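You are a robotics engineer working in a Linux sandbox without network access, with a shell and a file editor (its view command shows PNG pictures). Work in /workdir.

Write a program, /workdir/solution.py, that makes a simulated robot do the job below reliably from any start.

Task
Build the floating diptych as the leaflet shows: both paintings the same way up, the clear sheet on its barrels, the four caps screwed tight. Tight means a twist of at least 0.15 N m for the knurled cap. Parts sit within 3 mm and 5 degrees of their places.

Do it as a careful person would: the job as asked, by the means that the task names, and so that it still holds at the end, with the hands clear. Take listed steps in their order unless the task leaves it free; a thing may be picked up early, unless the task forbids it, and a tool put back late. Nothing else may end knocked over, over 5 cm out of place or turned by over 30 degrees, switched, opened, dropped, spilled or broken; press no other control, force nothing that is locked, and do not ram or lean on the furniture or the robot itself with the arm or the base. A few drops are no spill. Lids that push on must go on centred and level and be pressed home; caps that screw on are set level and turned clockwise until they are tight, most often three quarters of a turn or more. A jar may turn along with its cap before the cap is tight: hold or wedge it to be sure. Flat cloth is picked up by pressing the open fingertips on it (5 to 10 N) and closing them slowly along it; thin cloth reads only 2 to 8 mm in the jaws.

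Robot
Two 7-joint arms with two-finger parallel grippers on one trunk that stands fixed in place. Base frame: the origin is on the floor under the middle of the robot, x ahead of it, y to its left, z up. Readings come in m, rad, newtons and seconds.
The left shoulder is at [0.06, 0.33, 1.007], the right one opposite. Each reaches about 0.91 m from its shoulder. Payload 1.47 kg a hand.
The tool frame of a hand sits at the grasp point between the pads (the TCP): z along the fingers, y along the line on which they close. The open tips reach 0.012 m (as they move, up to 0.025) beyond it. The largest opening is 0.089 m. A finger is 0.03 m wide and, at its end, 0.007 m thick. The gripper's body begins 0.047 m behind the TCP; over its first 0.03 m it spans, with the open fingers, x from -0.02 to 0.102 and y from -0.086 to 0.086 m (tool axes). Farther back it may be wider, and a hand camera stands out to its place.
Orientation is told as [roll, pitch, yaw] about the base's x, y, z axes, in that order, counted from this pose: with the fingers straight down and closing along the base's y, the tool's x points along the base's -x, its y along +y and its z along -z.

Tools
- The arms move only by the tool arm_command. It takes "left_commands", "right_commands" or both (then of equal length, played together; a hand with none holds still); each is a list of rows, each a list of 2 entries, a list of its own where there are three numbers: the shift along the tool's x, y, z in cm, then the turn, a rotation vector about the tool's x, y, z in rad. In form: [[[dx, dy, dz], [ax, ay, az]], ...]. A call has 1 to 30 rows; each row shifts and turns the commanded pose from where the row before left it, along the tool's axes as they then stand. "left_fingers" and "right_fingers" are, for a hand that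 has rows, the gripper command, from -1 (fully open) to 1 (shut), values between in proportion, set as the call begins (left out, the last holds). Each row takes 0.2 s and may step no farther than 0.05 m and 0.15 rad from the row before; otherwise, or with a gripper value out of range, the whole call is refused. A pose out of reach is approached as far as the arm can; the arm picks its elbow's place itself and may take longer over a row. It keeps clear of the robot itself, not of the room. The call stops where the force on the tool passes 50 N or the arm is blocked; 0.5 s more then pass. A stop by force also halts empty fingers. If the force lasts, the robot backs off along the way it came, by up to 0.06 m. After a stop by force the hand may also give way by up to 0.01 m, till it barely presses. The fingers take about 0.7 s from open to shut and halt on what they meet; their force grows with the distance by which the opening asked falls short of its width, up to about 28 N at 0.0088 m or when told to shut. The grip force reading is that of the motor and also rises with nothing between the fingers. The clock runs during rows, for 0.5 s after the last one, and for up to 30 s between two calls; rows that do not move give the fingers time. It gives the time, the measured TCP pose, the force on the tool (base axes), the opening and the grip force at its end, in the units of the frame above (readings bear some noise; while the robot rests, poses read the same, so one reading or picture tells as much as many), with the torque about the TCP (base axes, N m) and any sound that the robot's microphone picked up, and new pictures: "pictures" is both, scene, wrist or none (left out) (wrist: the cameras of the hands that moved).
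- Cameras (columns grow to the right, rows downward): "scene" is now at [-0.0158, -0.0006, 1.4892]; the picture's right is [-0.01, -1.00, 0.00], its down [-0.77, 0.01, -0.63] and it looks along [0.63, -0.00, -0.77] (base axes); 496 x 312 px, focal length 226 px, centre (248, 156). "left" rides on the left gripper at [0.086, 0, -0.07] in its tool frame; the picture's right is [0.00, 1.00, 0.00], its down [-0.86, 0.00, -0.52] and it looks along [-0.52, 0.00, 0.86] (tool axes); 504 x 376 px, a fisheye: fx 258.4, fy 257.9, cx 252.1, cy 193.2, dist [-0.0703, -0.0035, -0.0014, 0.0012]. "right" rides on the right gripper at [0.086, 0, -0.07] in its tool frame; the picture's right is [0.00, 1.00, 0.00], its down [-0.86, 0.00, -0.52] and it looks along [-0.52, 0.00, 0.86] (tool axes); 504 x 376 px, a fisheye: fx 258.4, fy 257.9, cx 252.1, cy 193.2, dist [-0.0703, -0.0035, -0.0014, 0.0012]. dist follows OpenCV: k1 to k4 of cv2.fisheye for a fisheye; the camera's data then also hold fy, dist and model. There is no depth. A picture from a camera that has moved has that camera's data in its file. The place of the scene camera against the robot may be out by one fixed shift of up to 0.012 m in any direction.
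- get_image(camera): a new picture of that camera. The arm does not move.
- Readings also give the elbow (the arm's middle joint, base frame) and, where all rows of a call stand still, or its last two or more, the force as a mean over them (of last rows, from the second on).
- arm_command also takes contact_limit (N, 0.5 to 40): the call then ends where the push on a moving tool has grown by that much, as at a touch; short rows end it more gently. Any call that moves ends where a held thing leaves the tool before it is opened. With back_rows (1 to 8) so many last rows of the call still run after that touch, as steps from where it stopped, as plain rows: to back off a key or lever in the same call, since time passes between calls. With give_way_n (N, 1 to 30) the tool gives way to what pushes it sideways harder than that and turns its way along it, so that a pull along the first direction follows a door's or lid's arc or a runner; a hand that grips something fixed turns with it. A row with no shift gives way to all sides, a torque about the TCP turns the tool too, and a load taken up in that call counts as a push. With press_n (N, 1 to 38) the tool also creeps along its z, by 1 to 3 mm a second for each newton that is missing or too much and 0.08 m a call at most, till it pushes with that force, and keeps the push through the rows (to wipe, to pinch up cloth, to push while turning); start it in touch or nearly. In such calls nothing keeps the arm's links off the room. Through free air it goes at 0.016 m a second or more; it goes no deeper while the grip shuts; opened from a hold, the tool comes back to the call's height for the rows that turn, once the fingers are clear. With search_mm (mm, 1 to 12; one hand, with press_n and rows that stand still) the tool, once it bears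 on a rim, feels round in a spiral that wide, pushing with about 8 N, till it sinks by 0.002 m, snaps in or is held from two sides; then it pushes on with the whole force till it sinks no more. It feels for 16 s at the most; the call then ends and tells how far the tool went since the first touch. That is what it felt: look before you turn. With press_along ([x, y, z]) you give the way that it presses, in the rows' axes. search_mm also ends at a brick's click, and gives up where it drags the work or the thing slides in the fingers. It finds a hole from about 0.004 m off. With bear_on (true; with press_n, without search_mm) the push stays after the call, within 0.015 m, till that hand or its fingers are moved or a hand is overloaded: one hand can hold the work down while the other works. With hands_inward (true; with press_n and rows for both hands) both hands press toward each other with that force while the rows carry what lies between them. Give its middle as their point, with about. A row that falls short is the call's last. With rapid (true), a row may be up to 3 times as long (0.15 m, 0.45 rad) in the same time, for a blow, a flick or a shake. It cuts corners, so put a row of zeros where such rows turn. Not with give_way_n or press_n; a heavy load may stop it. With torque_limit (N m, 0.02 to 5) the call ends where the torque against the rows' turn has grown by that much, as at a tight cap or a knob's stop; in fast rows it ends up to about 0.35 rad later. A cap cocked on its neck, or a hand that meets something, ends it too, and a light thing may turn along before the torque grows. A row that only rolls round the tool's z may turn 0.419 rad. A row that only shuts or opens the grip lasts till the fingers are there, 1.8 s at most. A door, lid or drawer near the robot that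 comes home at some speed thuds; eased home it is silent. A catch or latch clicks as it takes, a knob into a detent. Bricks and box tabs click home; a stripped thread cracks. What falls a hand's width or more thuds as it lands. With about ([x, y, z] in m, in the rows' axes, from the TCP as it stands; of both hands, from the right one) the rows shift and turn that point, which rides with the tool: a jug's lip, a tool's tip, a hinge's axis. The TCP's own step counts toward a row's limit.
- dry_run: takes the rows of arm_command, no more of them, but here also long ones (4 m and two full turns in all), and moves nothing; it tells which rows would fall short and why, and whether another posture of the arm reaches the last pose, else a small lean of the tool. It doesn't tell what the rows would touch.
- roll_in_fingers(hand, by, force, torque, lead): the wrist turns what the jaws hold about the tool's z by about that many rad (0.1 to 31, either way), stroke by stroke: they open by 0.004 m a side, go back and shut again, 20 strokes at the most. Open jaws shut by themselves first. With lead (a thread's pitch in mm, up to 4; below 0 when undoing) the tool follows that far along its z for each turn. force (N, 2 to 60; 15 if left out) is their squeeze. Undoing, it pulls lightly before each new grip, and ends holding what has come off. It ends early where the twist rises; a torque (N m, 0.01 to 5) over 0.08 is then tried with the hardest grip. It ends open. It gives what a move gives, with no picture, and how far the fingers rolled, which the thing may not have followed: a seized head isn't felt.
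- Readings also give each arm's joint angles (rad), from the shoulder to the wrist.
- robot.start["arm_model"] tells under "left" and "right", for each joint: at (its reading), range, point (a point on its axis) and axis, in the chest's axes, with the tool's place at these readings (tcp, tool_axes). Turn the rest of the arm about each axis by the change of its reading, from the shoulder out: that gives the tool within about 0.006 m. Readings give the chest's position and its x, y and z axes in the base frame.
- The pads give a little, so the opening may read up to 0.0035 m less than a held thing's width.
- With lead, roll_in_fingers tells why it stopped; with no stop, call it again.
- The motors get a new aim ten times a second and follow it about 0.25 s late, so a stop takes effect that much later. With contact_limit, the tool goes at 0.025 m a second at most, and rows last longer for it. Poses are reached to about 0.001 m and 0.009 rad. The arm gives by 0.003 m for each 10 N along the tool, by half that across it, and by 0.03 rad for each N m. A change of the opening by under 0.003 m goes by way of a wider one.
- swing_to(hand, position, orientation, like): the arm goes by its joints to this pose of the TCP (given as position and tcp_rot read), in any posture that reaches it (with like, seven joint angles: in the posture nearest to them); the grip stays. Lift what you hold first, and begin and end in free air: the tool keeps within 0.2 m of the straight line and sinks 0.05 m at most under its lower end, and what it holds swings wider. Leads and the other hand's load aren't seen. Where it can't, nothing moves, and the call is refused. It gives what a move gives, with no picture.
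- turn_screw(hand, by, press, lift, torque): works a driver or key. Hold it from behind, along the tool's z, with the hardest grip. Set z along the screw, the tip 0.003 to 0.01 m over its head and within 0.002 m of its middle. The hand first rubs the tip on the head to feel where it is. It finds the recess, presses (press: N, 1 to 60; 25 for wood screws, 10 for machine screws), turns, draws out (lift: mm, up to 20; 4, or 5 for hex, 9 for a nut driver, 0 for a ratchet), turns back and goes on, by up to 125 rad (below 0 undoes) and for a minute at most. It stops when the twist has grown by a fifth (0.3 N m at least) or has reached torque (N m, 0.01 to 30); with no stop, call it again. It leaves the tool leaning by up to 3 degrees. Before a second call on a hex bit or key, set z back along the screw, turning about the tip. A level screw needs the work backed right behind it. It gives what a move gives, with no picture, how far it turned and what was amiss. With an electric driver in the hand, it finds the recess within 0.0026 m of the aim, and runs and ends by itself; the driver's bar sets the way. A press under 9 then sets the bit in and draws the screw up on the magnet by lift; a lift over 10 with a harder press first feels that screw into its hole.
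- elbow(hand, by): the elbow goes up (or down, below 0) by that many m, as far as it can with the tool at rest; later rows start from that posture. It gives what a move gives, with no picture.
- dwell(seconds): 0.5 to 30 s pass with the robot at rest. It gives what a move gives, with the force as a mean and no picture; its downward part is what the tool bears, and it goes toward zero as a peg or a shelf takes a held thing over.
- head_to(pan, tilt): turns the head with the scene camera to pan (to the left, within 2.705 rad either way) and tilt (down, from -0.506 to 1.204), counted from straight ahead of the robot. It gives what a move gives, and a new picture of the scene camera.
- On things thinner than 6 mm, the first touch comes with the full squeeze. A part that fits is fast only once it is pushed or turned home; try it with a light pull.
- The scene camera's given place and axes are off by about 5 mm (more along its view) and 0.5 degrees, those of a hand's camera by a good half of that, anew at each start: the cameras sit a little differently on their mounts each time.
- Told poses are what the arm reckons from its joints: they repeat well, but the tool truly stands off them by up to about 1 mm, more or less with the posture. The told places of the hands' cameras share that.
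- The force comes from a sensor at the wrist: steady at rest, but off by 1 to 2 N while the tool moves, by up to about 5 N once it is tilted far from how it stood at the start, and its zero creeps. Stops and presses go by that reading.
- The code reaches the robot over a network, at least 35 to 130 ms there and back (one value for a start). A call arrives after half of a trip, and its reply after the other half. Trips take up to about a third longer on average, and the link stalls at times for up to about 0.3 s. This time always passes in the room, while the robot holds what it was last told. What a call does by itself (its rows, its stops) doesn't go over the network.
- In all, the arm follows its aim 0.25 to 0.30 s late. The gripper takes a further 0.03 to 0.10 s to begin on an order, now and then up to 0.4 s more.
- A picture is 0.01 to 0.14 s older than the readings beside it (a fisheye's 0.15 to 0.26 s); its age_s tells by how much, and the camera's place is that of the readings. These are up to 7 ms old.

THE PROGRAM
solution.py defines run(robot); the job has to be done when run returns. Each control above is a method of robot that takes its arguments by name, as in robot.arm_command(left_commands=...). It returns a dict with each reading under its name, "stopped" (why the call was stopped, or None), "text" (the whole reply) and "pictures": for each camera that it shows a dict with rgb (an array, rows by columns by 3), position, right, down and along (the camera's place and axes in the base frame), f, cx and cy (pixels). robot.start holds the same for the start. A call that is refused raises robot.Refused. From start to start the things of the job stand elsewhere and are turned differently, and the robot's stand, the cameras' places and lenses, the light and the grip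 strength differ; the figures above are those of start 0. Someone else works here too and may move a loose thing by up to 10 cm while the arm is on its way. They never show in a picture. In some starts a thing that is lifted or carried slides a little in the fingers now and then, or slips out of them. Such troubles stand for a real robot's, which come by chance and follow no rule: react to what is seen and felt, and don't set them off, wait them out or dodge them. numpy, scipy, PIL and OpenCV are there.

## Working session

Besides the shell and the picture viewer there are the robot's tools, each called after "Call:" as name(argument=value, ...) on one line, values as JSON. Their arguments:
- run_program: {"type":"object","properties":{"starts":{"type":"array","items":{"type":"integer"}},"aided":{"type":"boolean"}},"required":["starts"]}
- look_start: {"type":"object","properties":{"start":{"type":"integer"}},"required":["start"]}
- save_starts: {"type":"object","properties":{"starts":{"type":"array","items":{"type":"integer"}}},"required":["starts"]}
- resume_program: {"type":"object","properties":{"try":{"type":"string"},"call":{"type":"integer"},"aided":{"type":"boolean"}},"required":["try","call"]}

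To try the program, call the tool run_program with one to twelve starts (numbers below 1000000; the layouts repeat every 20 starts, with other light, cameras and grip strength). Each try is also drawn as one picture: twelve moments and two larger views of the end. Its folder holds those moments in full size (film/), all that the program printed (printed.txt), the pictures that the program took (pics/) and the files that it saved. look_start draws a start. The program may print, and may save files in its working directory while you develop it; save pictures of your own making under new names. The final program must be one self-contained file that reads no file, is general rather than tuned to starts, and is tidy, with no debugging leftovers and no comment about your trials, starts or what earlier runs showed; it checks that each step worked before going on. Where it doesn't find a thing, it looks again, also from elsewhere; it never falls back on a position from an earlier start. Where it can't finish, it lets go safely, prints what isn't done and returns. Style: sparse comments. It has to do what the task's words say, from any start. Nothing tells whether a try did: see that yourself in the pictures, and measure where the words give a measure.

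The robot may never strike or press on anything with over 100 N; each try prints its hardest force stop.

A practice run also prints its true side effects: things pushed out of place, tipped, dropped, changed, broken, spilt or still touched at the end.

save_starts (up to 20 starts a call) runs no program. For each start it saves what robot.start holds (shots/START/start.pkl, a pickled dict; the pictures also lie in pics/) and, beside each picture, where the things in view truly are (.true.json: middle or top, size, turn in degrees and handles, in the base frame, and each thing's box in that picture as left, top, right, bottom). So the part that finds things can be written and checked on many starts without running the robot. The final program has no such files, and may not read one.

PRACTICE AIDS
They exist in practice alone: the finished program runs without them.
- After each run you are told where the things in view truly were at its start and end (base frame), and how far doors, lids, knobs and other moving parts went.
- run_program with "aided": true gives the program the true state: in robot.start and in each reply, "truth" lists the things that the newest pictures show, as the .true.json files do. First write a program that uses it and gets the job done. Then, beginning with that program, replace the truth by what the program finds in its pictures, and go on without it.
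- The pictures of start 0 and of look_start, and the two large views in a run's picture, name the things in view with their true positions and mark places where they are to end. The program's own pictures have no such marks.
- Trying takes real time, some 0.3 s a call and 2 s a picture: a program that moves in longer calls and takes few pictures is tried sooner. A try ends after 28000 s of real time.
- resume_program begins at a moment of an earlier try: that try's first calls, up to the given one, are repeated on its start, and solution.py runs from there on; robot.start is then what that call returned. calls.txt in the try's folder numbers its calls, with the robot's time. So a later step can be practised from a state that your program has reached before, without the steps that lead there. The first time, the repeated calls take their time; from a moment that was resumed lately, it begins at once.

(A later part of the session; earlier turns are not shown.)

```bash
cd /workdir && grep -v " read \|   move\|   pic" runs/010_start56/log.txt | cut -c1-260
```

```text
3 overview 0.85 (0.653) (0.6947) ((0.54 [0.5938 0.2702 0.7960]) (0.26 [0.6738 0.0662 0.7960]) (0.23 [0.7498 0.2582 0.7960]))
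3 == calibrating the left camera
18 calibrate left [0.5845 -0.0299 0.7704] [0.5845 -0.0300 0.7667] [0.6 -0.8 -1.4] 0.95 [3.2 1.0 0.9 -2.8 2.7 -0.6]
18 == finding the sheet
20 sheet [0.5745 0.2695 0.7957] 0.001 1 125
20 == calibrating the right camera
35 calibrate right [0.5853 -0.0309 0.7648] [0.5853 -0.0310 0.7677] [1.8 -0.1 -4.1] 0.96 [2.5 -0.6 -3.9 1.2 -5.8 8.6]
35 == setting the summer painting
45 board [0.5555 -0.0304 0.7497] -0.004 0.81 leaflet [0.7591 0.0500 0.7407] 0.128 0.9 [-0.0134 -0.0020 0.0000]
45 survey ((summer [0.4103 -0.1891 0.7572] 0.43) (evening [0.5670 -0.4655 0.7572] 0.38) (barrel [0.4840 -0.3571 0.7607] 0.46) (barrel [0.5259 -0.3591 0.7607] 0.44) (barrel [0.5931 -0.2687 0.7607] 0.41) (barrel [0.4424 -0.4474 0.7607] 0.41) (cap [0.6735 -0.2564
45 plan summer [0.4103 -0.1891 0.7572] right 0.21 True lean/twist ([-0.0000 -0.0000 0.0000] 2.258)
48 examine summer ((0.99 0 1 123) (1 0 1 123)) 0.7 [0.4114 -0.1883 0.7559] 2.64
52 grip rest [1.1387 0.4897 0.0021] 0.92 78
55 grip air [-1.9 0.6 -0.0] 0.43 36
55 grip SLID [-0.3 -0.2 -2.8] [-0.0013 0.0022 0.0003] 1 85
55 plaque [-0.1631 -0.1726 0.0016] -0.0019 0.95 92 [0.0707 0.0782]
57 insert 2.4 [-0.1 0.1 2.4]
58 insert 3.2 [1.7 -0.0 3.2]
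59 insert 2.5 [-0.0 0.9 2.5]
60 insert 2 [0.1 0.9 2.0]
63 plaque [0.0159 -0.2045 -0.0005] -0.0028 0.96 108 [0.0676 0.0753]
63 seated? summer [-0.1288 0.9378 -0.9294] [-0.0293 -0.2497 0.0161] 1 123
63 == setting the evening painting
63 plan evening [0.5670 -0.4655 0.7572] right 1.11 True lean/twist ([0.0000 0.0000 -0.0000] -0.2061)
65 examine evening ((1 0 1 123) (1 0.01 1 123) (0.67 0.28 0.67 68) (1 0.01 1 123) (1 0.01 1 123)) 0.68 [0.5684 -0.4652 0.7572] 2.68
69 grip rest [0.0006 0.6193 -0.0014] 0.99 83
73 grip air [0.0506 0.0448 -0.0012] 0.94 79
73 plaque [-1.0860 0.9375 -0.0012] -0.0067 0.95 93 [0.0794 0.0758]
75 insert 0.4 [0.4415 0.2358 0.3961]
78 plaque [0.3483 0.1136 0.0018] -0.0042 0.86 97 [0.0915 0.0763]
78 seated? evening [0.0630 -0.1228 -0.2712] [0.0786 0.6030 -0.1067] 1 123
78 == setting a barrel
78 plan barrel [0.5931 -0.2687 0.7607] right 0 True lean/twist ([0.0000 -0.0000 0.0000] 0.1473)
80 examine barrel ((1.05 0 1 40)) 0.91 [0.5940 -0.2678 0.7607] -0
84 grip rest [0.9773 0.4332 0.0002] 1 30
87 grip air [-0.0262 0.1277 0.0002] 1 30
87 plaque [0.4189 1.0723 0.0010] -0.004 0.82 64 [0.0915 0.1222]
87 stud [0.9237 -0.8205 -0.0000] 0.86 31
89 insert 31.8 [0.4 0.6 31.8]
90 insert 31 [0.3 -0.5 31.0]
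91 insert 31.5 [0.5 0.8 31.5]
92 insert 31.6 [0.2 1.3 31.6]
93 insert 14.7 [-1.5 -0.5 14.7]
97 plaque [-0.0891 0.4173 0.0008] -0.002 0.79 60 [0.0863 0.1134]
97 seated? barrel [-0.3 -1.3 0.0] [-0.0000 0.0000 0.0000] 0.96 23
97 == setting a barrel
97 plan barrel [0.4424 -0.4474 0.7607] right 0 True lean/twist ([0.0000 0.0000 -0.0000] 0.03599)
99 examine barrel ((1.03 0 1 40)) 0.9 [0.4433 -0.4467 0.7607] -0.01
103 grip rest [0.2741 0.4795 -0.0001] 1 29
106 grip air [0.1662 0.0167 -0.0000] 1 29
106 plaque [-0.1485 -0.5541 0.0014] -0.0016 0.99 95 [0.0772 0.1024]
106 stud [1.5 -0.1 -0.0] 0.92 33
108 insert 32.4 [0.2 0.1 32.4]
109 insert 32.4 [0.6 -0.0 32.4]
110 insert 33.1 [1.7 1.5 33.1]
111 insert 0.2 [-0.9484 0.6607 0.1942]
114 plaque [0.2545 0.2002 -0.0004] -0.0001 1 111 [0.0721 0.0745]
114 seated? barrel [0.3517 0.1884 0.0000] [-0.0000 0.0000 -0.0000] 0.96 23
114 == setting a barrel
114 plan barrel [0.5259 -0.3591 0.7607] right 0.03 True lean/twist ([-0.0000 -0.0000 0.0000] -0.1994)
116 examine barrel ((1.04 0 1 40)) 0.9 [0.5274 -0.3586 0.7607] 0
121 MISHAP setting a barrel the fingers missed the barrel
121 == setting a barrel
121 plan barrel [0.4840 -0.3571 0.7607] right 0 True lean/twist ([0.0000 0.0000 -0.0000] -0.198)
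123 examine barrel ((1.03 0 1 40)) 0.91 [0.4851 -0.3569 0.7607] 0.01
127 grip rest [0.2634 0.5316 0.0001] 1 29
130 grip air [0.2191 0.0337 0.0001] 1 29
130 plaque [0.6 -1.7 -0.0] -0.0012 0.91 99 [0.0802 0.1182]
130 stud [0.7 1.6 -0.0] 0.86 31
132 insert 32.6 [0.8 0.6 32.6]
133 insert 32.7 [1.3 -0.5 32.7]
134 insert 32 [0.4 1.0 32.0]
135 insert 30.9 [-0.9 1.1 30.9]
136 insert -0.2 [-1.6 0.1 -0.2]
139 plaque [-0.2156 0.1662 -0.0008] 0.0001 0.99 94 [0.0870 0.0845]
139 seated? barrel [-0.7377 0.8494 0.0000] [-0.0000 0.0000 0.0000] 0.92 22
139 == setting a barrel
139 plan barrel [0.5274 -0.3586 0.7607] right 0.02 True lean/twist ([-0.0000 -0.0000 0.0000] -0.1967)
141 plan barrel [0.5181 -0.4088 0.7607] right 0.02 True lean/twist ([-0.0000 -0.0000 0.0000] -0.6151)
143 examine barrel ((1.04 0 1 40)) 0.91 [0.5180 -0.4086 0.7607] 0
147 grip rest [0.5422 0.5528 -0.0000] 1 29
150 grip air [0.1463 -0.0762 -0.0001] 1 29
150 plaque [0.2 1.4 -0.0] 0.0014 0.97 83 [0.0764 0.0735]
150 stud [0.4890 0.4594 -0.0000] 0.89 32
152 insert 0.1 [-0.1248 -0.8236 0.0969]
155 plaque [0.2295 0.1116 -0.0007] 0.0041 0.97 69 [0.0750 0.0730]
155 seated? barrel [-0.8363 -0.7602 0.0000] [0.0000 0.0000 -0.0000] 0.96 23
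155 == laying the sheet
158 sheet [0.5746 0.2705 0.7954] 0.001 1 126
163 see_sheet [0.4 -0.0 1.4] [-2.0 -0.4 -4.2] 0.8 225 (([0.3307 -0.0578 -0.0009] 0.99) ([-0.4536 0.4155 -0.0001] 0.64))
171 see_sheet [-0.4 1.3 0.8] [7.9 -0.9 -0.9] 0.83 201 (([0.2893 -0.1112 -0.0007] 0.78) ([-0.1262 0.0143 0.0000] 0.91))
171 sheet over plaque [-1.1052 0.7239 0.1646] 0.0033 0.75 154 off [0.6 0.2 44.2] 0.0019
175 see_sheet [-0.0211 -0.1019 -0.1236] [-0.8835 0.3472 -0.0328] 0.84 204 (([0.3055 -0.0876 -0.0006] 0.79) ([-0.1455 -0.0355 -0.0001] 0.92))
175 sheet over plaque [-0.0295 -0.0242 -0.0609] 0.0017 0.69 143 off [-0.1 -0.2 43.0] -0.0008
176 sheet down [0.0000 0.0000 0.0000] 0.5
181 plaque [-0.1125 -1.1064 -0.0013] 0.0016 1 98 [0.0800 0.1195]
181 sheet seated? [-0.2 1.3 -0.8] [0.0746 -0.0826 0.0163] 1 122
181 == setting a cap
181 plan cap [0.6740 -0.2568 0.7567] right 0 True lean/twist ([0.0000 -0.0000 0.0000] 0.141)
183 examine cap ((0.79 0 0.75 30)) 0.85 [0.6738 -0.2563 0.7567] 0.01
187 grip rest [-0.3950 0.6004 0.0001] 0.83 20
190 grip air [0.0966 0.0346 -0.0001] 0.88 22
190 plaque [0.2339 0.1005 -0.0001] -0 0.98 53 [0.0935 0.3610]
192 insert 0 [0.4122 0.0046 0.0001]
195 plaque [0.0224 0.1388 -0.0002] 0.0004 1 54 [0.0924 0.4359]
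195 seated? cap [0.4620 0.2718 -0.0000] [-0.0000 0.0000 0.0000] 0.78 31
195 == tightening a cap
198 plaque [-0.0061 0.1891 -0.0007] 0.001 0.95 97 [0.0809 0.1061]
198 cap [0.4983 0.5694 -0.0001] 0.72 29
201 roll left [0.6446 0.0623 0.8241] 374.7 (fingers rolled: 14.992 strokes: 6)
202 roll left [0.6443 0.0623 0.8239] 416 (fingers rolled: 3.875 strokes: 5 stopped: the twist at the wrist rose to the torque asked for)
205 plaque [-0.0093 0.2860 0.0000] -0.0006 1 48 [0.1382 0.1382]
205 seated? cap [0.2279 0.8528 0.0000] [0.0000 0.0000 0.0000] 0.82 33
205 == setting a cap
205 plan cap [0.6657 -0.3235 0.7567] right 0.02 True lean/twist ([-0.0000 0.0000 0.0000] 0.7859)
208 examine cap ((0.8 0 0.75 30)) 0.85 [0.6653 -0.3237 0.7567] 0
212 grip rest [-0.4484 0.4263 0.0000] 0.96 22
215 grip air [0.2469 -0.0208 0.0000] 0.91 21
215 plaque [0.4292 0.8587 -0.0008] 0.0008 0.98 83 [0.0773 0.1445]
217 insert -0.1 [0.5307 0.1442 -0.0948]
220 plaque [-0.2392 0.6270 0.0006] 0.0011 1 85 [0.0739 0.1073]
220 seated? cap [0.4812 -0.6692 -0.0000] [-0.0000 -0.0000 0.0000] 0.85 34
220 == tightening a cap
222 plaque [0.2229 0.0984 -0.0004] 0.0021 0.98 91 [0.0790 0.1267]
222 cap [0.1205 -0.2902 -0.0001] 0.78 31
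225 roll right [0.6451 -0.1163 0.8231] 496.4 (fingers rolled: 14.992 strokes: 6)
226 roll right [0.6450 -0.1165 0.8217] 528.8 (fingers rolled: 3.875 strokes: 4 stopped: the twist at the wrist rose to the torque asked for)
229 plaque [-0.4343 1.2300 0.0001] 0.002 1 57 [0.0845 0.3014]
229 seated? cap [0.2304 -0.6824 -0.0001] [0.0000 -0.0000 0.0000] 0.78 31
229 == setting a cap
229 plan cap [0.5294 -0.2321 0.7567] right 0.01 True lean/twist ([0.0000 -0.0000 0.0000] 0.05283)
231 examine cap ((0.78 0 0.72 29)) 0.86 [0.5302 -0.2314 0.7567] 0
235 grip rest [0.2660 0.5022 0.0001] 0.78 18
238 grip air [-0.3136 0.0312 -0.0000] 1 23
238 plaque [0.9119 -0.1844 -0.0000] 0.0002 0.74 67 [0.1015 0.1328]
240 insert 3.8 [0.3 0.6 3.8]
241 insert 3.1 [1.5 -0.3 3.1]
242 insert 2.8 [0.7 0.8 2.8]
243 insert -0.1 [-0.6357 0.2252 -0.0982]
246 plaque [-0.6133 -0.6908 0.0000] -0.0021 0.96 73 [0.1190 0.0925]
246 seated? cap [-0.2225 0.5398 -0.0001] [-0.0000 -0.0000 -0.0000] 0.93 37
246 == tightening a cap
248 plaque [-0.1637 0.3338 -0.0011] 0.0012 0.71 67 [0.1049 0.2350]
248 cap [0.3039 0.7251 -0.0001] 0.75 30
251 roll right [0.5250 0.0641 0.8229] 608.8 (fingers rolled: 14.992 strokes: 6)
252 roll right [0.5249 0.0627 0.8218] 642.8 (fingers rolled: 4.416 strokes: 4 stopped: the twist at the wrist rose to the torque asked for)
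255 plaque [0.6550 -0.8717 -0.0006] -0.0022 0.95 71 [0.1153 0.0950]
255 seated? cap [0.1467 0.7087 -0.0001] [-0.0000 0.0000 -0.0000] 0.95 38
255 == setting a cap
255 plan cap [0.8225 -0.4317 0.7477] right 0.23 True lean/twist ([0.0025 -0.3000 0.0000] 0.1559)
257 examine cap ((0.84 0 0.8 32)) 0.84 [0.8218 -0.4309 0.7477] 0.08
261 grip rest [-0.8183 0.3218 -0.0001] 0.92 24
264 grip air [0.0607 0.0061 -0.0001] 1 26
264 plaque [0.4 1.3 -0.0] -0.0014 0.94 93 [0.0847 0.0929]
266 insert 2.6 [0.3 0.1 2.6]
267 insert 2.6 [0.7 0.2 2.6]
268 insert 0.1 [1.1209 0.5735 0.1045]
271 plaque [0.7524 0.9774 -0.0020] -0.0003 0.93 84 [0.0880 0.0929]
271 seated? cap [-0.6660 -0.2799 -0.0001] [-0.0000 0.0000 0.0000] 0.72 29
271 == tightening a cap
273 plaque [-0.0607 -0.5431 -0.0008] -0.0008 0.99 75 [0.0935 0.1012]
273 cap [-0.6027 -0.1769 -0.0000] 0.88 35
276 roll right [0.5257 -0.1156 0.8236] 724.6 (fingers rolled: 14.992 strokes: 6)
277 roll right [0.5254 -0.1156 0.8229] 758.9 (fingers rolled: 4.52 strokes: 4 stopped: the twist at the wrist rose to the torque asked for)
280 plaque [-0.0980 0.1028 -0.0004] -0.0018 0.97 67 [0.0749 0.0893]
280 seated? cap [-0.4264 -0.1300 -0.0000] [0.0000 -0.0000 0.0000] 0.95 38
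282 end cpu 13
```

View /workdir/runs/010_start56/film.png

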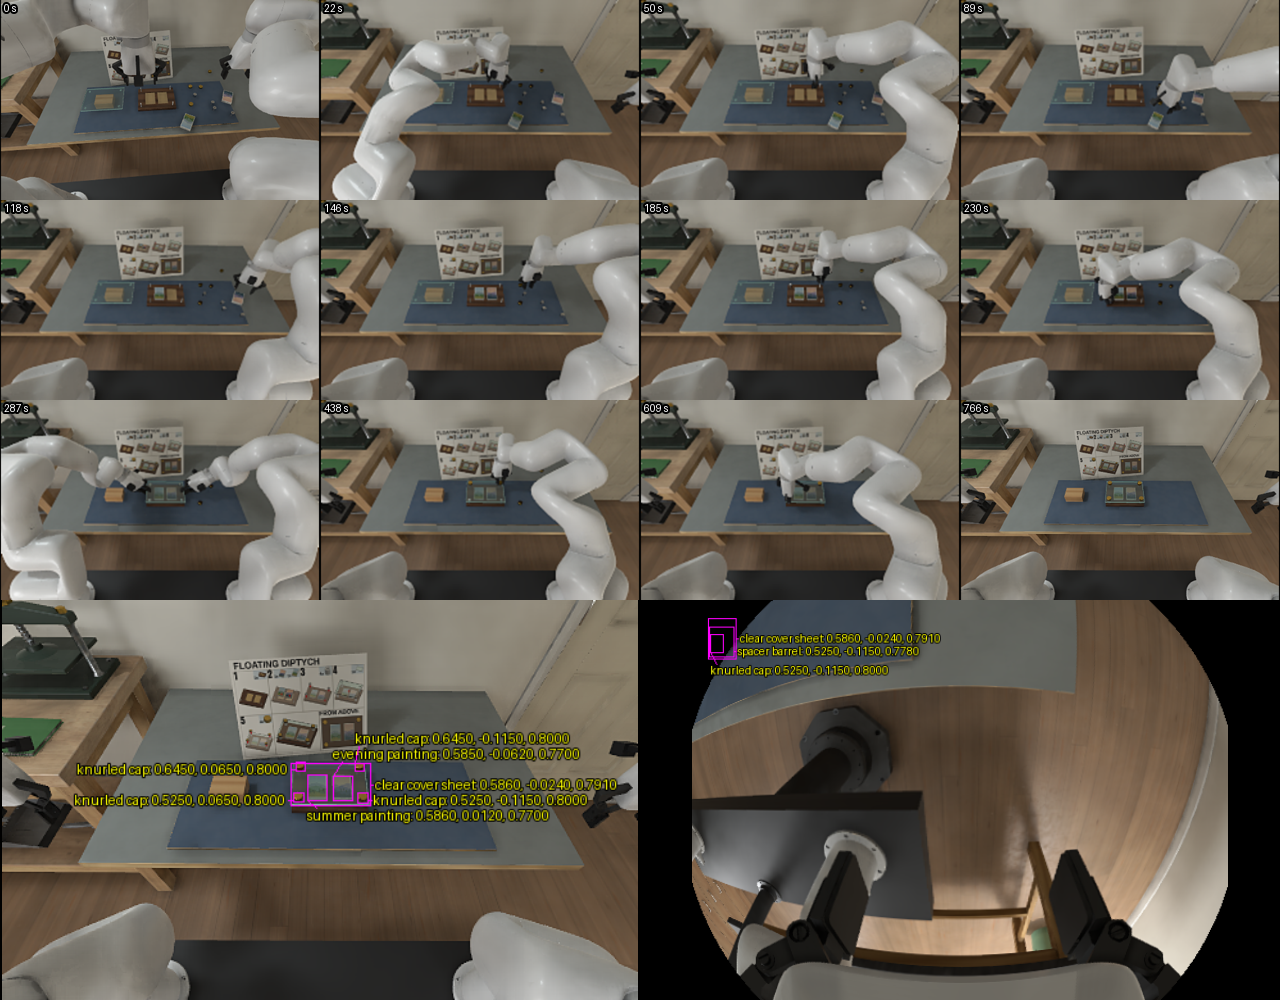

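```bash
cd /workdir && for s in 58 46; do echo "#### $s"; grep -v " read \|   move\|   pic" runs/010_start$s/log.txt | cut -c1-200 | grep -v "examine\|seated?\| plan "; done
```

```text
#### 58
3 overview 0.8498 (0.6456) (0.7473) ((0.51 [0.5402 0.4253 0.7960]) (0.23 [0.6002 -0.0267 0.7960]) (0.23 [0.6402 0.2253 0.7960]))
3 == calibrating the left camera
17 calibrate left [0.5344 0.1198 0.7656] [0.5344 0.1198 0.7668] [0.4 -0.3 -3.8] 0.98 [3.8 1.4 -0.7 3.8 -9.6 0.3]
17 == finding the sheet
19 sheet [0.5243 0.4201 0.7959] -0.001 0.98 124
19 == calibrating the right camera
34 calibrate right [0.5343 0.1204 0.7690] [0.5342 0.1202 0.7670] [0.8 0.5 -2.7] 0.96 [0.7 0.2 -2.0 3.1 -0.2 6.4]
34 == setting the summer painting
44 board [0.5047 0.1212 0.7490] -0.003 0.84 leaflet [0.6983 0.1311 0.7400] 0.015 0.89 [0.0200 0.0014 0.0000]
44 survey ((summer [0.3805 0.0391 0.7565] 0.46) (evening [0.5952 -0.0991 0.7565] 0.3) (barrel [0.4377 -0.2309 0.7600] 0.49) (barrel [0.6676 -0.3020 0.7600] 0.46) (barrel [0.5835 -0.2021 0.7600] 0.46) 
52 grip rest [0.3679 -0.2633 0.0009] 0.87 73
55 grip air [0.5137 -0.0735 0.0025] 0.85 71
55 plaque [-0.1234 -0.3040 0.0032] -0.0003 0.98 94 [0.0668 0.0828]
57 insert 1.7 [0.1 -0.1 1.7]
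60 plaque [0.0640 -0.0454 0.0042] -0.0015 0.97 111 [0.0621 0.0876]
60 == setting the evening painting
66 grip rest [0.2252 -0.3128 -0.0013] 0.94 80
69 grip air [0.4212 0.0570 0.0004] 0.94 79
69 plaque [0.0897 0.7264 0.0013] -0.0018 0.98 94 [0.0661 0.0722]
71 insert 0.2 [0.6044 -0.1445 0.1898]
74 plaque [0.2412 -0.1320 0.0020] -0.0019 0.97 111 [0.0602 0.0716]
74 == setting a barrel
80 grip rest [-0.0211 -0.3219 0.0001] 0.93 28
83 grip air [-0.1328 -0.1239 0.0001] 0.74 23
83 plaque [-0.2017 1.0743 0.0000] -0.0001 0.91 43 [0.1034 0.1210]
83 stud [-0.6 -1.3 0.0] 0.78 28
85 insert -0 [0.5258 0.9377 -0.0118]
88 plaque [-0.3920 0.1487 0.0000] -0.0011 0.9 26 [0.1198 0.1516]
88 == setting a barrel
94 grip rest [0.5817 -0.1593 0.0002] 0.96 27
97 grip air [-0.1338 -0.0508 0.0001] 0.93 26
97 plaque [0.0544 -0.7109 0.0012] -0.0017 1 97 [0.0659 0.1150]
97 stud [0.8843 -0.0267 -0.0000] 0.81 29
99 insert 32.4 [-0.1 0.5 32.4]
100 insert 32.5 [1.0 0.1 32.5]
101 insert 33.3 [1.2 1.7 33.3]
102 insert -0 [-0.8112 -0.1310 -0.0116]
105 plaque [0.0634 -0.0033 -0.0009] -0.0015 1 99 [0.0630 0.0987]
105 == setting a barrel
111 grip rest [0.1549 -0.2475 0.0003] 1 30
114 grip air [-0.1530 -0.2592 0.0001] 0.77 23
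114 plaque [0.6964 1.2344 -0.0000] -0.0033 0.81 67 [0.0950 0.0847]
114 stud [-0.5 -1.4 0.0] 0.86 31
116 insert 0.4 [0.4744 0.8035 0.3898]
119 plaque [-0.0862 0.8288 -0.0010] -0.0075 0.83 70 [0.0976 0.0798]
119 == setting a barrel
125 grip rest [0.0032 -0.3654 0.0002] 0.97 28
128 grip air [0.1482 0.0714 0.0002] 0.9 27
128 plaque [0.6 -2.0 -0.0] -0.0066 1 81 [0.0626 0.0784]
128 stud [-0.6840 0.0912 0.0000] 0.61 22
130 insert -0.2 [-0.1208 0.4565 -0.2095]
133 plaque [-0.4949 0.2684 -0.0004] -0.0061 1 67 [0.0606 0.0815]
133 == laying the sheet
136 sheet [0.5244 0.4205 0.7962] -0.002 0.99 124
141 see_sheet [0.9 1.7 2.5] [1.0 -4.1 -2.4] 0.74 209 (([0.4494 -0.1394 -0.0014] 0.98) ([-0.5780 0.5809 -0.0007] 0.61))
149 see_sheet [-0.1581 -0.7313 1.0179] [-3.1 2.9 -1.8] 0.84 206 (([0.4149 -0.2538 -0.0012] 0.94) ([-0.1581 0.1814 -0.0006] 0.84))
149 sheet over plaque [-0.1792 0.5751 0.0149] -0.0075 0.67 138 off [0.4 -1.7 45.3] -0.0007
153 see_sheet [0.0361 0.3251 0.2465] [1.3 -1.9 0.6] 0.88 217 (([0.1075 -0.1328 -0.0011] 0.94) ([-0.0512 0.2949 -0.0004] 0.78))
153 sheet over plaque [0.2280 0.4463 0.0516] -0.0059 0.71 146 off [-0.1 -0.3 43.3] 0.0018
154 sheet down [0.0000 0.0000 0.0000] 1.9
160 plaque [-0.8339 -0.6998 0.0012] -0.0075 1 92 [0.0820 0.1131]
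160 == setting a cap
166 grip rest [-0.0837 -0.2038 -0.0001] 0.92 23
169 grip air [-0.1652 0.1673 -0.0002] 0.62 15
169 grip SLID [9.9 -0.1 -14.8] [0.0005 0.2128 -0.0001] 0.8 24
169 plaque [0.0000 0.0000 0.0000] -0.0075 0 0 [1.5 1.5]
171 plaque [0.3303 -0.3134 0.0000] -0.0046 1 25 [0.3809 0.3033]
171 MISHAP setting a cap the seat is out of reach with this grip
171 aside cap [0.3847 0.1216 0.7561] False ([0.0666 -0.0479 0.0000] 0.0004717)
176 == setting a cap
182 grip rest [0.5422 -0.3470 -0.0001] 0.76 19
185 grip air [-0.1502 0.0244 -0.0002] 0.68 17
185 grip SLID [9.4 -0.1 -13.7] [0.0019 0.2408 -0.0002] 0.83 24
185 plaque [0.0000 0.0000 0.0000] -0.0046 0 0 [1.5 1.5]
187 plaque [0.1055 -0.0106 -0.0000] -0.0068 1 26 [0.3765 0.3026]
187 MISHAP setting a cap the seat is out of reach with this grip
187 aside cap [0.5342 -0.0539 0.7563] False ([0.0398 -0.0683 0.0000] 0.0009059)
192 == setting a cap
198 grip rest [0.5625 -0.4484 -0.0001] 0.81 21
201 grip air [-0.1054 -0.1082 -0.0001] 0.62 16
201 grip SLID [9.5 -0.2 -14.2] [-0.0008 0.1241 0.0002] 0.83 25
201 plaque [0.0000 0.0000 0.0000] -0.0068 0 0 [1.5 1.5]
203 plaque [0.2856 0.3364 -0.0000] -0.0066 1 26 [0.3733 0.2981]
203 MISHAP setting a cap the seat is out of reach with this grip
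203 aside cap [0.3849 0.1916 0.7572] False ([0.0696 -0.0434 0.0000] 0.001055)
208 == setting a cap
214 grip rest [-0.2625 -0.4084 -0.0000] 0.88 22
217 grip air [0.1538 -0.0076 -0.0001] 0.5 13
217 grip SLID [2.4 -0.1 -3.8] [-0.0009 -0.0508 -0.0001] 0.59 16
217 plaque [0.0000 0.0000 0.0000] -0.0066 0 0 [1.5 1.5]
219 plaque [-0.4256 -0.4724 0.0000] -0.0059 1 25 [0.3832 0.3007]
221 grip air [0.2564 0.0636 -0.0001] 0.67 18
221 grip SLID [7.3 -0.1 -10.8] [-0.0000 0.2662 0.0000] 0.87 26
221 plaque [0.0000 0.0000 0.0000] -0.0059 0 0 [1.5 1.5]
223 plaque [0.4081 1.1040 -0.0001] -0.0068 1 26 [0.3724 0.2952]
223 MISHAP setting a cap the seat is out of reach with this grip
223 aside cap [0.3846 0.0866 0.7561] False ([0.0647 -0.0504 0.0000] 0.001016)
228 == setting a cap
234 grip rest [-0.0654 -0.5827 -0.0000] 0.77 20
237 grip air [0.4703 0.0639 -0.0001] 0.58 15
237 grip SLID [10.0 0.1 -13.8] [0.0012 0.2177 -0.0002] 0.84 26
237 plaque [0.0000 0.0000 0.0000] -0.0068 0 0 [1.5 1.5]
239 plaque [0.4123 -0.5339 0.0000] -0.0097 1 25 [0.3837 0.2987]
239 MISHAP setting a cap the seat is out of reach with this grip
239 aside cap [0.3848 0.1566 0.7561] False ([0.0665 -0.0444 0.0000] 0.0008637)
244 == setting a cap
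250 grip rest [-1.4 -0.6 -0.0] 0.81 21
253 grip air [-0.1333 0.4212 -0.0000] 0.48 12
253 grip SLID [10.1 0.4 -14.6] [0.0017 0.2137 -0.0002] 0.83 25
253 plaque [0.0000 0.0000 0.0000] -0.0097 0 0 [1.5 1.5]
255 plaque [-0.4051 -0.0733 0.0000] -0.0054 1 26 [0.3727 0.2969]
255 MISHAP setting a cap the seat is out of reach with this grip
255 aside cap [0.3848 0.1566 0.7561] False ([0.0665 -0.0444 0.0000] 0.0003905)
260 == setting a cap
266 grip rest [0.4254 -0.2961 -0.0001] 0.8 20
269 grip air [-0.0475 -0.1034 -0.0001] 0.58 15
269 grip SLID [2.2 -0.1 -3.9] [-0.0013 -0.0642 -0.0001] 0.61 17
269 plaque [0.0000 0.0000 0.0000] -0.0054 0 0 [1.5 1.5]
271 plaque [-0.0523 -0.0653 0.0000] -0.0077 1 25 [0.3756 0.3212]
273 grip air [0.1939 0.0324 -0.0000] 0.71 20
273 plaque [0.0000 0.0000 0.0000] -0.0077 0 0 [1.5 1.5]
275 plaque [0.0343 -0.1750 0.0000] -0.0077 1 25 [0.3802 0.2958]
277 grip air [-0.3684 -0.0580 -0.0000] 0.64 18
277 grip SLID [6.1 -0.0 -9.4] [0.0013 0.3616 -0.0004] 0.83 24
277 plaque [0.0000 0.0000 0.0000] -0.0077 0 0 [1.5 1.5]
279 plaque [-0.2089 0.1968 -0.0000] -0.0088 1 26 [0.3759 0.2984]
279 MISHAP setting a cap the seat is out of reach with this grip
279 aside cap [0.3848 0.1566 0.7570] False ([0.0707 -0.0472 0.0000] 0.0007126)
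284 == setting a cap
290 grip rest [-0.5976 -0.2650 -0.0001] 0.76 19
293 grip air [0.0437 0.0913 -0.0001] 0.52 13
293 grip SLID [9.3 -0.0 -13.1] [0.0012 0.2076 -0.0001] 0.83 25
293 plaque [0.0000 0.0000 0.0000] -0.0088 0 0 [1.5 1.5]
295 plaque [-0.0123 -0.1922 0.0000] -0.0065 1 25 [0.4076 0.3101]
295 MISHAP setting a cap the seat is out of reach with this grip
295 aside cap [0.3845 0.0516 0.7561] False ([0.0640 -0.0544 0.0000] 0.000629)
302 end cpu 21
#### 46
3 overview 0.8484 (0.6642) (0.7923) ((0.48 [0.4763 0.4197 0.7960]) (0.24 [0.5803 0.1317 0.7960]) (0.22 [0.5723 0.0317 0.7960]))
3 == calibrating the left camera
17 calibrate left [0.4844 0.1197 0.7647] [0.4845 0.1198 0.7666] [-0.9 1.0 2.0] 0.97 [-1.6 -1.1 -0.4 1.0 4.3 -2.5]
17 == finding the sheet
19 sheet [0.4744 0.4201 0.7953] 0.003 0.97 123
19 == calibrating the right camera
34 calibrate right [0.4851 0.1196 0.7719] [0.4852 0.1197 0.7678] [-0.2 1.9 2.7] 0.97 [-1.2 -2.1 0.5 3.7 3.6 -9.8]
34 == setting the summer painting
44 board [0.4557 0.1195 0.7498] 0.001 0.81 leaflet [0.6757 0.1230 0.7408] 0.076 0.86 [-0.0024 0.0047 0.0000]
44 survey ((summer [0.5368 -0.2073 0.7573] 0.42) (evening [0.3097 0.0935 0.7573] 0.32) (barrel [0.2926 -0.1952 0.7608] 0.46) (barrel [0.5919 -0.0507 0.7608] 0.46) (barrel [0.6139 -0.2130 0.7608] 0.45)
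50 grip rest [0.4160 0.0273 -0.0011] 0.96 81
53 grip air [-0.2276 -0.0734 -0.0012] 0.92 77
53 plaque [-0.2187 -0.5261 0.0012] 0.0025 0.9 87 [0.0938 0.0718]
55 insert 0.4 [-0.1345 -0.1430 0.3998]
58 plaque [0.2855 0.2369 0.0035] 0.0022 0.88 100 [0.0838 0.0769]
58 == setting the evening painting
64 grip rest [0.0727 -0.0754 -0.0018] 0.92 77
68 grip air [0.3972 -0.2075 -0.0001] 0.9 76
68 plaque [0.2127 0.7967 0.0031] 0.0047 0.92 90 [0.0668 0.0851]
70 insert 3.6 [-0.3 0.3 3.6]
71 insert 4 [1.0 0.2 4.0]
72 insert 3.9 [1.1 0.8 3.9]
73 insert 2.8 [-0.6 0.3 2.8]
74 insert 3 [-0.8 0.3 3.0]
75 insert 0.1 [-0.8315 -0.4675 0.0902]
78 plaque [-0.5632 -0.0374 0.0040] 0.0043 0.96 108 [0.0606 0.0823]
78 == setting a barrel
84 grip rest [0.7431 -0.0502 0.0002] 1 30
87 grip air [0.0497 -0.0957 0.0001] 0.77 23
87 plaque [0.7665 0.7757 0.0003] 0.0038 0.84 49 [0.0879 0.1105]
87 stud [-0.7 -1.3 0.0] 0.64 23
89 insert 0.1 [0.0198 -0.4004 0.0889]
92 plaque [-0.2613 0.3467 0.0003] 0.0039 0.87 47 [0.0938 0.1050]
92 == setting a barrel
98 grip rest [0.5509 -0.0172 0.0001] 0.9 27
101 grip air [0.1186 -0.0421 0.0001] 1 30
101 plaque [-1.1196 -0.5707 0.0027] 0.0039 0.92 92 [0.0721 0.1727]
101 stud [1.1461 -0.6164 -0.0000] 0.97 35
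103 insert 33 [0.5 0.5 33.0]
104 insert 0.6 [1.0697 -0.1595 0.5848]
107 plaque [0.3643 -0.4997 0.0010] 0.0043 0.99 98 [0.0639 0.1018]
107 == setting a barrel
113 grip rest [-0.8360 -0.0858 0.0002] 1 30
116 grip air [0.3794 0.0326 0.0002] 1 30
116 plaque [1.5 -1.4 -0.0] -0.0005 0.99 81 [0.1036 0.0864]
116 stud [0.1 1.5 -0.0] 0.83 30
118 insert 31.5 [-0.3 -0.3 31.5]
119 insert 32.9 [1.5 0.9 32.9]
120 insert 33.1 [0.5 1.2 33.1]
121 insert 32.1 [-0.8 0.4 32.1]
122 insert 31.6 [-1.0 0.3 31.6]
123 insert -0 [-0.4483 -0.3347 -0.0114]
126 plaque [-0.5186 1.2257 -0.0019] 0.0005 1 85 [0.0930 0.0794]
126 == setting a barrel
132 grip rest [0.6495 -0.1638 0.0002] 1 30
135 grip air [0.3323 0.0257 0.0002] 1 30
135 plaque [-0.3542 1.1934 -0.0008] 0.0017 0.97 72 [0.0636 0.0790]
135 stud [0.4256 0.5994 -0.0000] 0.86 31
137 insert 32.2 [0.1 0.2 32.2]
138 insert 32.2 [1.8 0.1 32.2]
139 insert 31.8 [0.7 1.9 31.8]
140 insert 31.5 [-0.4 0.4 31.5]
141 insert 32 [-2.1 0.2 32.0]
142 insert 14.4 [-0.8 -1.4 14.4]
146 plaque [-0.0527 -0.1575 -0.0006] 0.0029 1 64 [0.0617 0.0828]
146 == laying the sheet
149 sheet [0.4742 0.4199 0.7951] 0.003 0.99 127
155 see_sheet [1.6 0.6 2.0] [1.0437 -1.2027 -0.1378] 0.77 216 (([0.0284 -0.0064 -0.0007] 0.99) ([-0.3992 0.6154 0.0001] 0.62))
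160 MISHAP laying the sheet the sheet slipped out
163 == laying the sheet
166 sheet [0.4215 0.3563 0.8002] -0.001 0.42 46
168 sheet [0.3942 0.3814 0.7972] 0.002 0.37 50
168 MISHAP laying the sheet the clear sheet is not to be seen
168 == laying the sheet
170 sheet [0.4217 0.3566 0.8005] -0.002 0.42 46
172 sheet [0.3914 0.3566 0.7954] -0.004 0.4 42
172 MISHAP laying the sheet the clear sheet is not to be seen
172 == laying the sheet
174 sheet [0.4202 0.3564 0.7998] -0.002 0.43 47
176 sheet [0.3906 0.3562 0.7950] -0 0.38 41
176 MISHAP laying the sheet the clear sheet is not to be seen
178 end cpu 12
```

```bash
cd /workdir && awk '$1>=146 && $1<=166' runs/010_start46/log.txt | cut -c1-330; echo; awk '$1>=155 && $1<=181' runs/010_start56/log.txt | cut -c1-330
```

```text
146    pic 40 right
146 plaque [-0.0527 -0.1575 -0.0006] 0.0029 1 64 [0.0617 0.0828]
146 seated? barrel [-0.1395 -0.5231 0.0000] [0.0000 0.0000 -0.0000] 0.92 22
146 == laying the sheet
147    move ((r [0.3003 -0.5308 1.0263] (0.4 -0.9 -0.7) 4 (-0.1 0.9 -0.2) 0.0272))  243.3 
148    move ((l [0.5124 0.4200 0.9104] (0.5 -0.2 0.1) 2 (-0.3 0.1 0.1) 0.0888))  245.5 
149    pic 41 left
149 sheet [0.4742 0.4199 0.7951] 0.003 0.99 127
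150    move ((l [0.4732 0.5708 0.8656] (-0.5 0.1 0.3) 5 (0.1 -0.6 0.4) 0.0336))  247.8 
151    move ((r [0.4727 0.2689 0.8520] (-1.9 -0.2 -2.7) 6 (0.1 0.6 -0.2) 0.0332) ((0.846 0.724 0.077 1.553 1.108 0.464 -0.044) ()))  252.6 
152    move ((r [0.4751 0.2690 0.8549] (0.5 -0.1 0.2) 7 (0.2 0.1 -0.3) 0.0332))  254 
153    move ((l [0.4742 0.5670 0.8409] (0.5 -0.2 -0.5) 8 (0.1 -0.5 0.5) 0.0336) (r [0.4742 0.2725 0.8408] (-0.4 -0.1 -0.6) 5 (0 0 -0.4) 0.0332))  255.2 
154    pic 42 left
155    pic 43 right
155 see_sheet [1.6 0.6 2.0] [1.0437 -1.2027 -0.1378] 0.77 216 (([0.0284 -0.0064 -0.0007] 0.99) ([-0.3992 0.6154 0.0001] 0.62))
156    move ((l [0.4747 0.5574 0.8331] (-0.7 0.2 0.3) 3 (0.2 -0.4 0.4) 0.0336) (r [0.4763 0.2848 0.8335] (0.1 0.9 0.7) 2 (0.2 0.1 -0.2) 0.0332))  256.4 
157    move ((l [0.4764 0.5359 0.8117] (1 -0.1 0.1) 3 (-0.2 -0.6 0.5) 0.0336) (r [0.4762 0.3047 0.8106] (0.1 -0.4 -1) 3 (0.1 0.4 -0.1) 0.0332)) {'contact_limit': 5} 258.4 
158    move ((l [0.4757 0.5367 0.8116] (-0.7 0.8 -0.1) 4 (0.1 2.2 0.5) 0.0124) (r [0.4764 0.3036 0.8112] (0.2 -1.1 0.6) 3 (-0.1 -2.4 -0.2) 0.0144))  260.5 
159    move ((l [0.4757 0.5368 0.8411] (0 0.1 -0.5) 2 (0.4 1.7 -0.9) 0.0124) (r [0.4770 0.3041 0.8411] (0.6 0.5 -0.1) 2 (-0.3 -1.9 -0.6) 0.0144))  261.7 
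160    move ((l [0.4837 0.2890 0.8415] (-1.5 51.9 0.4) 7 (-1.2 1 -1.3) 0.012) (r [0.4833 0.0534 0.8414] (-2.6 49 0.3) 7 (-0.4 -2.6 -1.9) 0.0128))  264.5 stopped in row 12 (left hand): the held thing left the tool; the comma
160 MISHAP laying the sheet the sheet slipped out
161    move ((l [0.4849 0.2895 0.8423] (1.2 0.5 0.1) 9 (0 2.2 -0.4) 0.0116) (r [0.4844 0.0531 0.8416] (1.1 -0.3 -0.5) 8 (0 -2.3 -0.6) 0.0132))  266 stopped in row 1 (right hand): the held thing left the tool; the comma
162    move ((l [0.4850 0.2881 0.8421] (0.1 -1.4 -0.2) 0 (0.1 -0.3 -0.3) 0.024) (r [0.4840 0.0543 0.8414] (-0.4 1.2 -0.2) 3 (0.1 0.4 -1.2) 0.0232))  267.6 
163    move ((l [0.4848 0.3199 0.8745] (-0.1 0.2 0.3) 2 (-0.1 -0.6 0.4) 0.0236) (r [0.4834 0.0224 0.8731] (-0.7 -0.1 -0.2) 1 (0 0.6 -0.7) 0.0232))  269 
163 == laying the sheet
164    move ((r [0.3015 -0.5307 1.0270] (1.6 -0.8 0) 7 (-0.1 0.7 -0.1) 0.0232))  272.8 
165    move ((l [0.5138 0.4203 0.9119] (0.5 -0.4 -0.2) 3 (-0.4 0.2 0.2) 0.0888))  275 
166    pic 44 left
166 sheet [0.4215 0.3563 0.8002] -0.001 0.42 46

155    pic 42 right
155 plaque [0.2295 0.1116 -0.0007] 0.0041 0.97 69 [0.0750 0.0730]
155 seated? barrel [-0.8363 -0.7602 0.0000] [0.0000 0.0000 -0.0000] 0.96 23
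155 == laying the sheet
156    move ((r [0.3005 -0.5312 1.0256] (0.6 -1.2 -1.5) 6 (0.5 -0.2 0) 0.0267))  257.8 
157    move ((l [0.6122 0.2693 0.9102] (0.2 -0.2 -0.5) 7 (-0.4 -0.2 0) 0.0885))  261.1 
158    pic 43 left
158 sheet [0.5746 0.2705 0.7954] 0.001 1 126
159    move ((l [0.5740 0.4212 0.8652] (-0.4 -0.1 0.1) 10 (-0.3 0.1 -0.5) 0.0333))  263.4 
160    move ((r [0.5768 0.1195 0.8556] (2 -0.1 1) 5 (0.4 -1.1 -0.7) 0.0336))  267.9 
161    move ((l [0.5744 0.4175 0.8414] (-0.1 -0.2 -0.3) 4 (-0.6 0.3 -0.5) 0.0333) (r [0.5749 0.1229 0.8423] (0.1 -0.3 0.6) 5 (0.2 -0.9 -0.1) 0.0336))  269.1 
162    pic 44 left
163    pic 45 right
163 see_sheet [0.4 -0.0 1.4] [-2.0 -0.4 -4.2] 0.8 225 (([0.3307 -0.0578 -0.0009] 0.99) ([-0.4536 0.4155 -0.0001] 0.64))
164    move ((l [0.5752 0.4070 0.8327] (-0.3 -0.1 0.3) 3 (-0.4 0.1 -0.3) 0.0333) (r [0.5756 0.1330 0.8316] (0.9 -0.8 -0.8) 6 (0.6 -0.8 0.1) 0.0336))  270 
165    move ((l [0.5753 0.3854 0.8111] (-0.1 -0.5 -0.1) 2 (-0.7 0.4 -0.9) 0.0333) (r [0.5741 0.1564 0.8119] (-0.6 1.4 0.7) 3 (0.5 -0.8 -0.2) 0.0336)) {'contact_limit': 5} 272 
166    move ((l [0.5754 0.3866 0.8112] (0.1 1.2 0.1) 7 (-0.4 2.5 -0.4) 0.0135) (r [0.5744 0.1553 0.8117] (0.3 -1.1 -0.2) 2 (0 -3.2 0) 0.0144))  274 
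167    move ((l [0.5750 0.3865 0.8413] (-0.4 -0.1 0.1) 2 (-0.3 2.3 -1) 0.0135) (r [0.5742 0.1552 0.8420] (-0.2 -0.1 0.3) 1 (-0.1 -3.4 -1.1) 0.0144))  275.2 
168    move ((l [0.5843 0.0882 0.8416] (-0.8 1.2 0.3) 5 (-0.6 4.2 -1.4) 0.0129) (r [0.5850 -0.1450 0.8427] (-0.7 -0.7 0.7) 3 (0.2 -4.3 -1.2) 0.0129))  278.2 
169    move ((l [0.5847 0.0876 0.8258] (0.4 -0.6 0.5) 3 (-0.3 3.5 -1) 0.0129) (r [0.5858 -0.1458 0.8261] (0.8 -0.8 -0.3) 1 (0 -4.6 -1) 0.0132)) {'contact_limit': 4} 279.9 
170    pic 46 left
171    pic 47 right
171 see_sheet [-0.4 1.3 0.8] [7.9 -0.9 -0.9] 0.83 201 (([0.2893 -0.1112 -0.0007] 0.78) ([-0.1262 0.0143 0.0000] 0.91))
171 sheet over plaque [-1.1052 0.7239 0.1646] 0.0033 0.75 154 off [0.6 0.2 44.2] 0.0019
172    move ((l [0.5844 0.0874 0.8258] (0.1 -0 0) 1 (-0.6 3.4 -1.1) 0.0129) (r [0.5851 -0.1463 0.8257] (0.1 -0.3 -0.4) 0 (0.1 -4 -1.1) 0.0132))  280.8 
173    move ((l [0.5845 0.0874 0.8246] (0.1 0 0.1) 3 (-1 2.6 -1) 0.0129) (r [0.5846 -0.1462 0.8248] (-0.5 0.1 0.4) 1 (0.6 -3.7 -0.7) 0.0132)) {'contact_limit': 4} 282 
174    pic 48 left
175    pic 49 right
175 see_sheet [-0.0211 -0.1019 -0.1236] [-0.8835 0.3472 -0.0328] 0.84 204 (([0.3055 -0.0876 -0.0006] 0.79) ([-0.1455 -0.0355 -0.0001] 0.92))
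175 sheet over plaque [-0.0295 -0.0242 -0.0609] 0.0017 0.69 143 off [-0.1 -0.2 43.0] -0.0008
176    move ((l [0.5850 0.0871 0.8052] (0.5 -0.3 1.6) 0 (-0.5 2.4 -1) 0.0129) (r [0.5859 -0.1466 0.8063] (1.3 -0.4 2.5) 3 (0.3 -3.2 -0.5) 0.0129)) {'contact_limit': 3} 284.5 stopped in row 7 (right hand): TOUCH; the commanded pose now lies on t
176 sheet down [0.0000 0.0000 0.0000] 0.5
177    move ((l [0.5841 0.0859 0.8053] (-0.9 -1.2 0.1) 0 (-0.9 0.1 -0.3) 0.0237) (r [0.5846 -0.1434 0.8063] (-1.3 3.2 0) 0 (0.4 -0.9 -0.2) 0.024) ((0.246 0.539 -0.171 1.925 1.136 1 -0.717) ()))  286.5 
178    move ((l [0.5836 0.1177 0.8366] (-0.4 0 -0.6) 2 (-1.1 0 -0.4) 0.0237) (r [0.5845 -0.1752 0.8374] (-0.3 0 -0.7) 0 (0.1 -0.5 -0.1) 0.024))  287.9 
179    move ((l [0.3003 0.5314 1.0263] (0.4 1.4 -0.8) 5 (0.2 -0.3 0.6) 0.0237))  291.5 
180    move ((r [0.6288 -0.0285 0.8984] (-0.6 -0.1 0.7) 4 (0.1 -0.7 0.1) 0.0888))  293.9 
181    pic 50 right
181 plaque [-0.1125 -1.1064 -0.0013] 0.0016 1 98 [0.0800 0.1195]
181 sheet seated? [-0.2 1.3 -0.8] [0.0746 -0.0826 0.0163] 1 122
181 == setting a cap
181 plan cap [0.6740 -0.2568 0.7567] right 0 True lean/twist ([0.0000 -0.0000 0.0000] 0.141)
```

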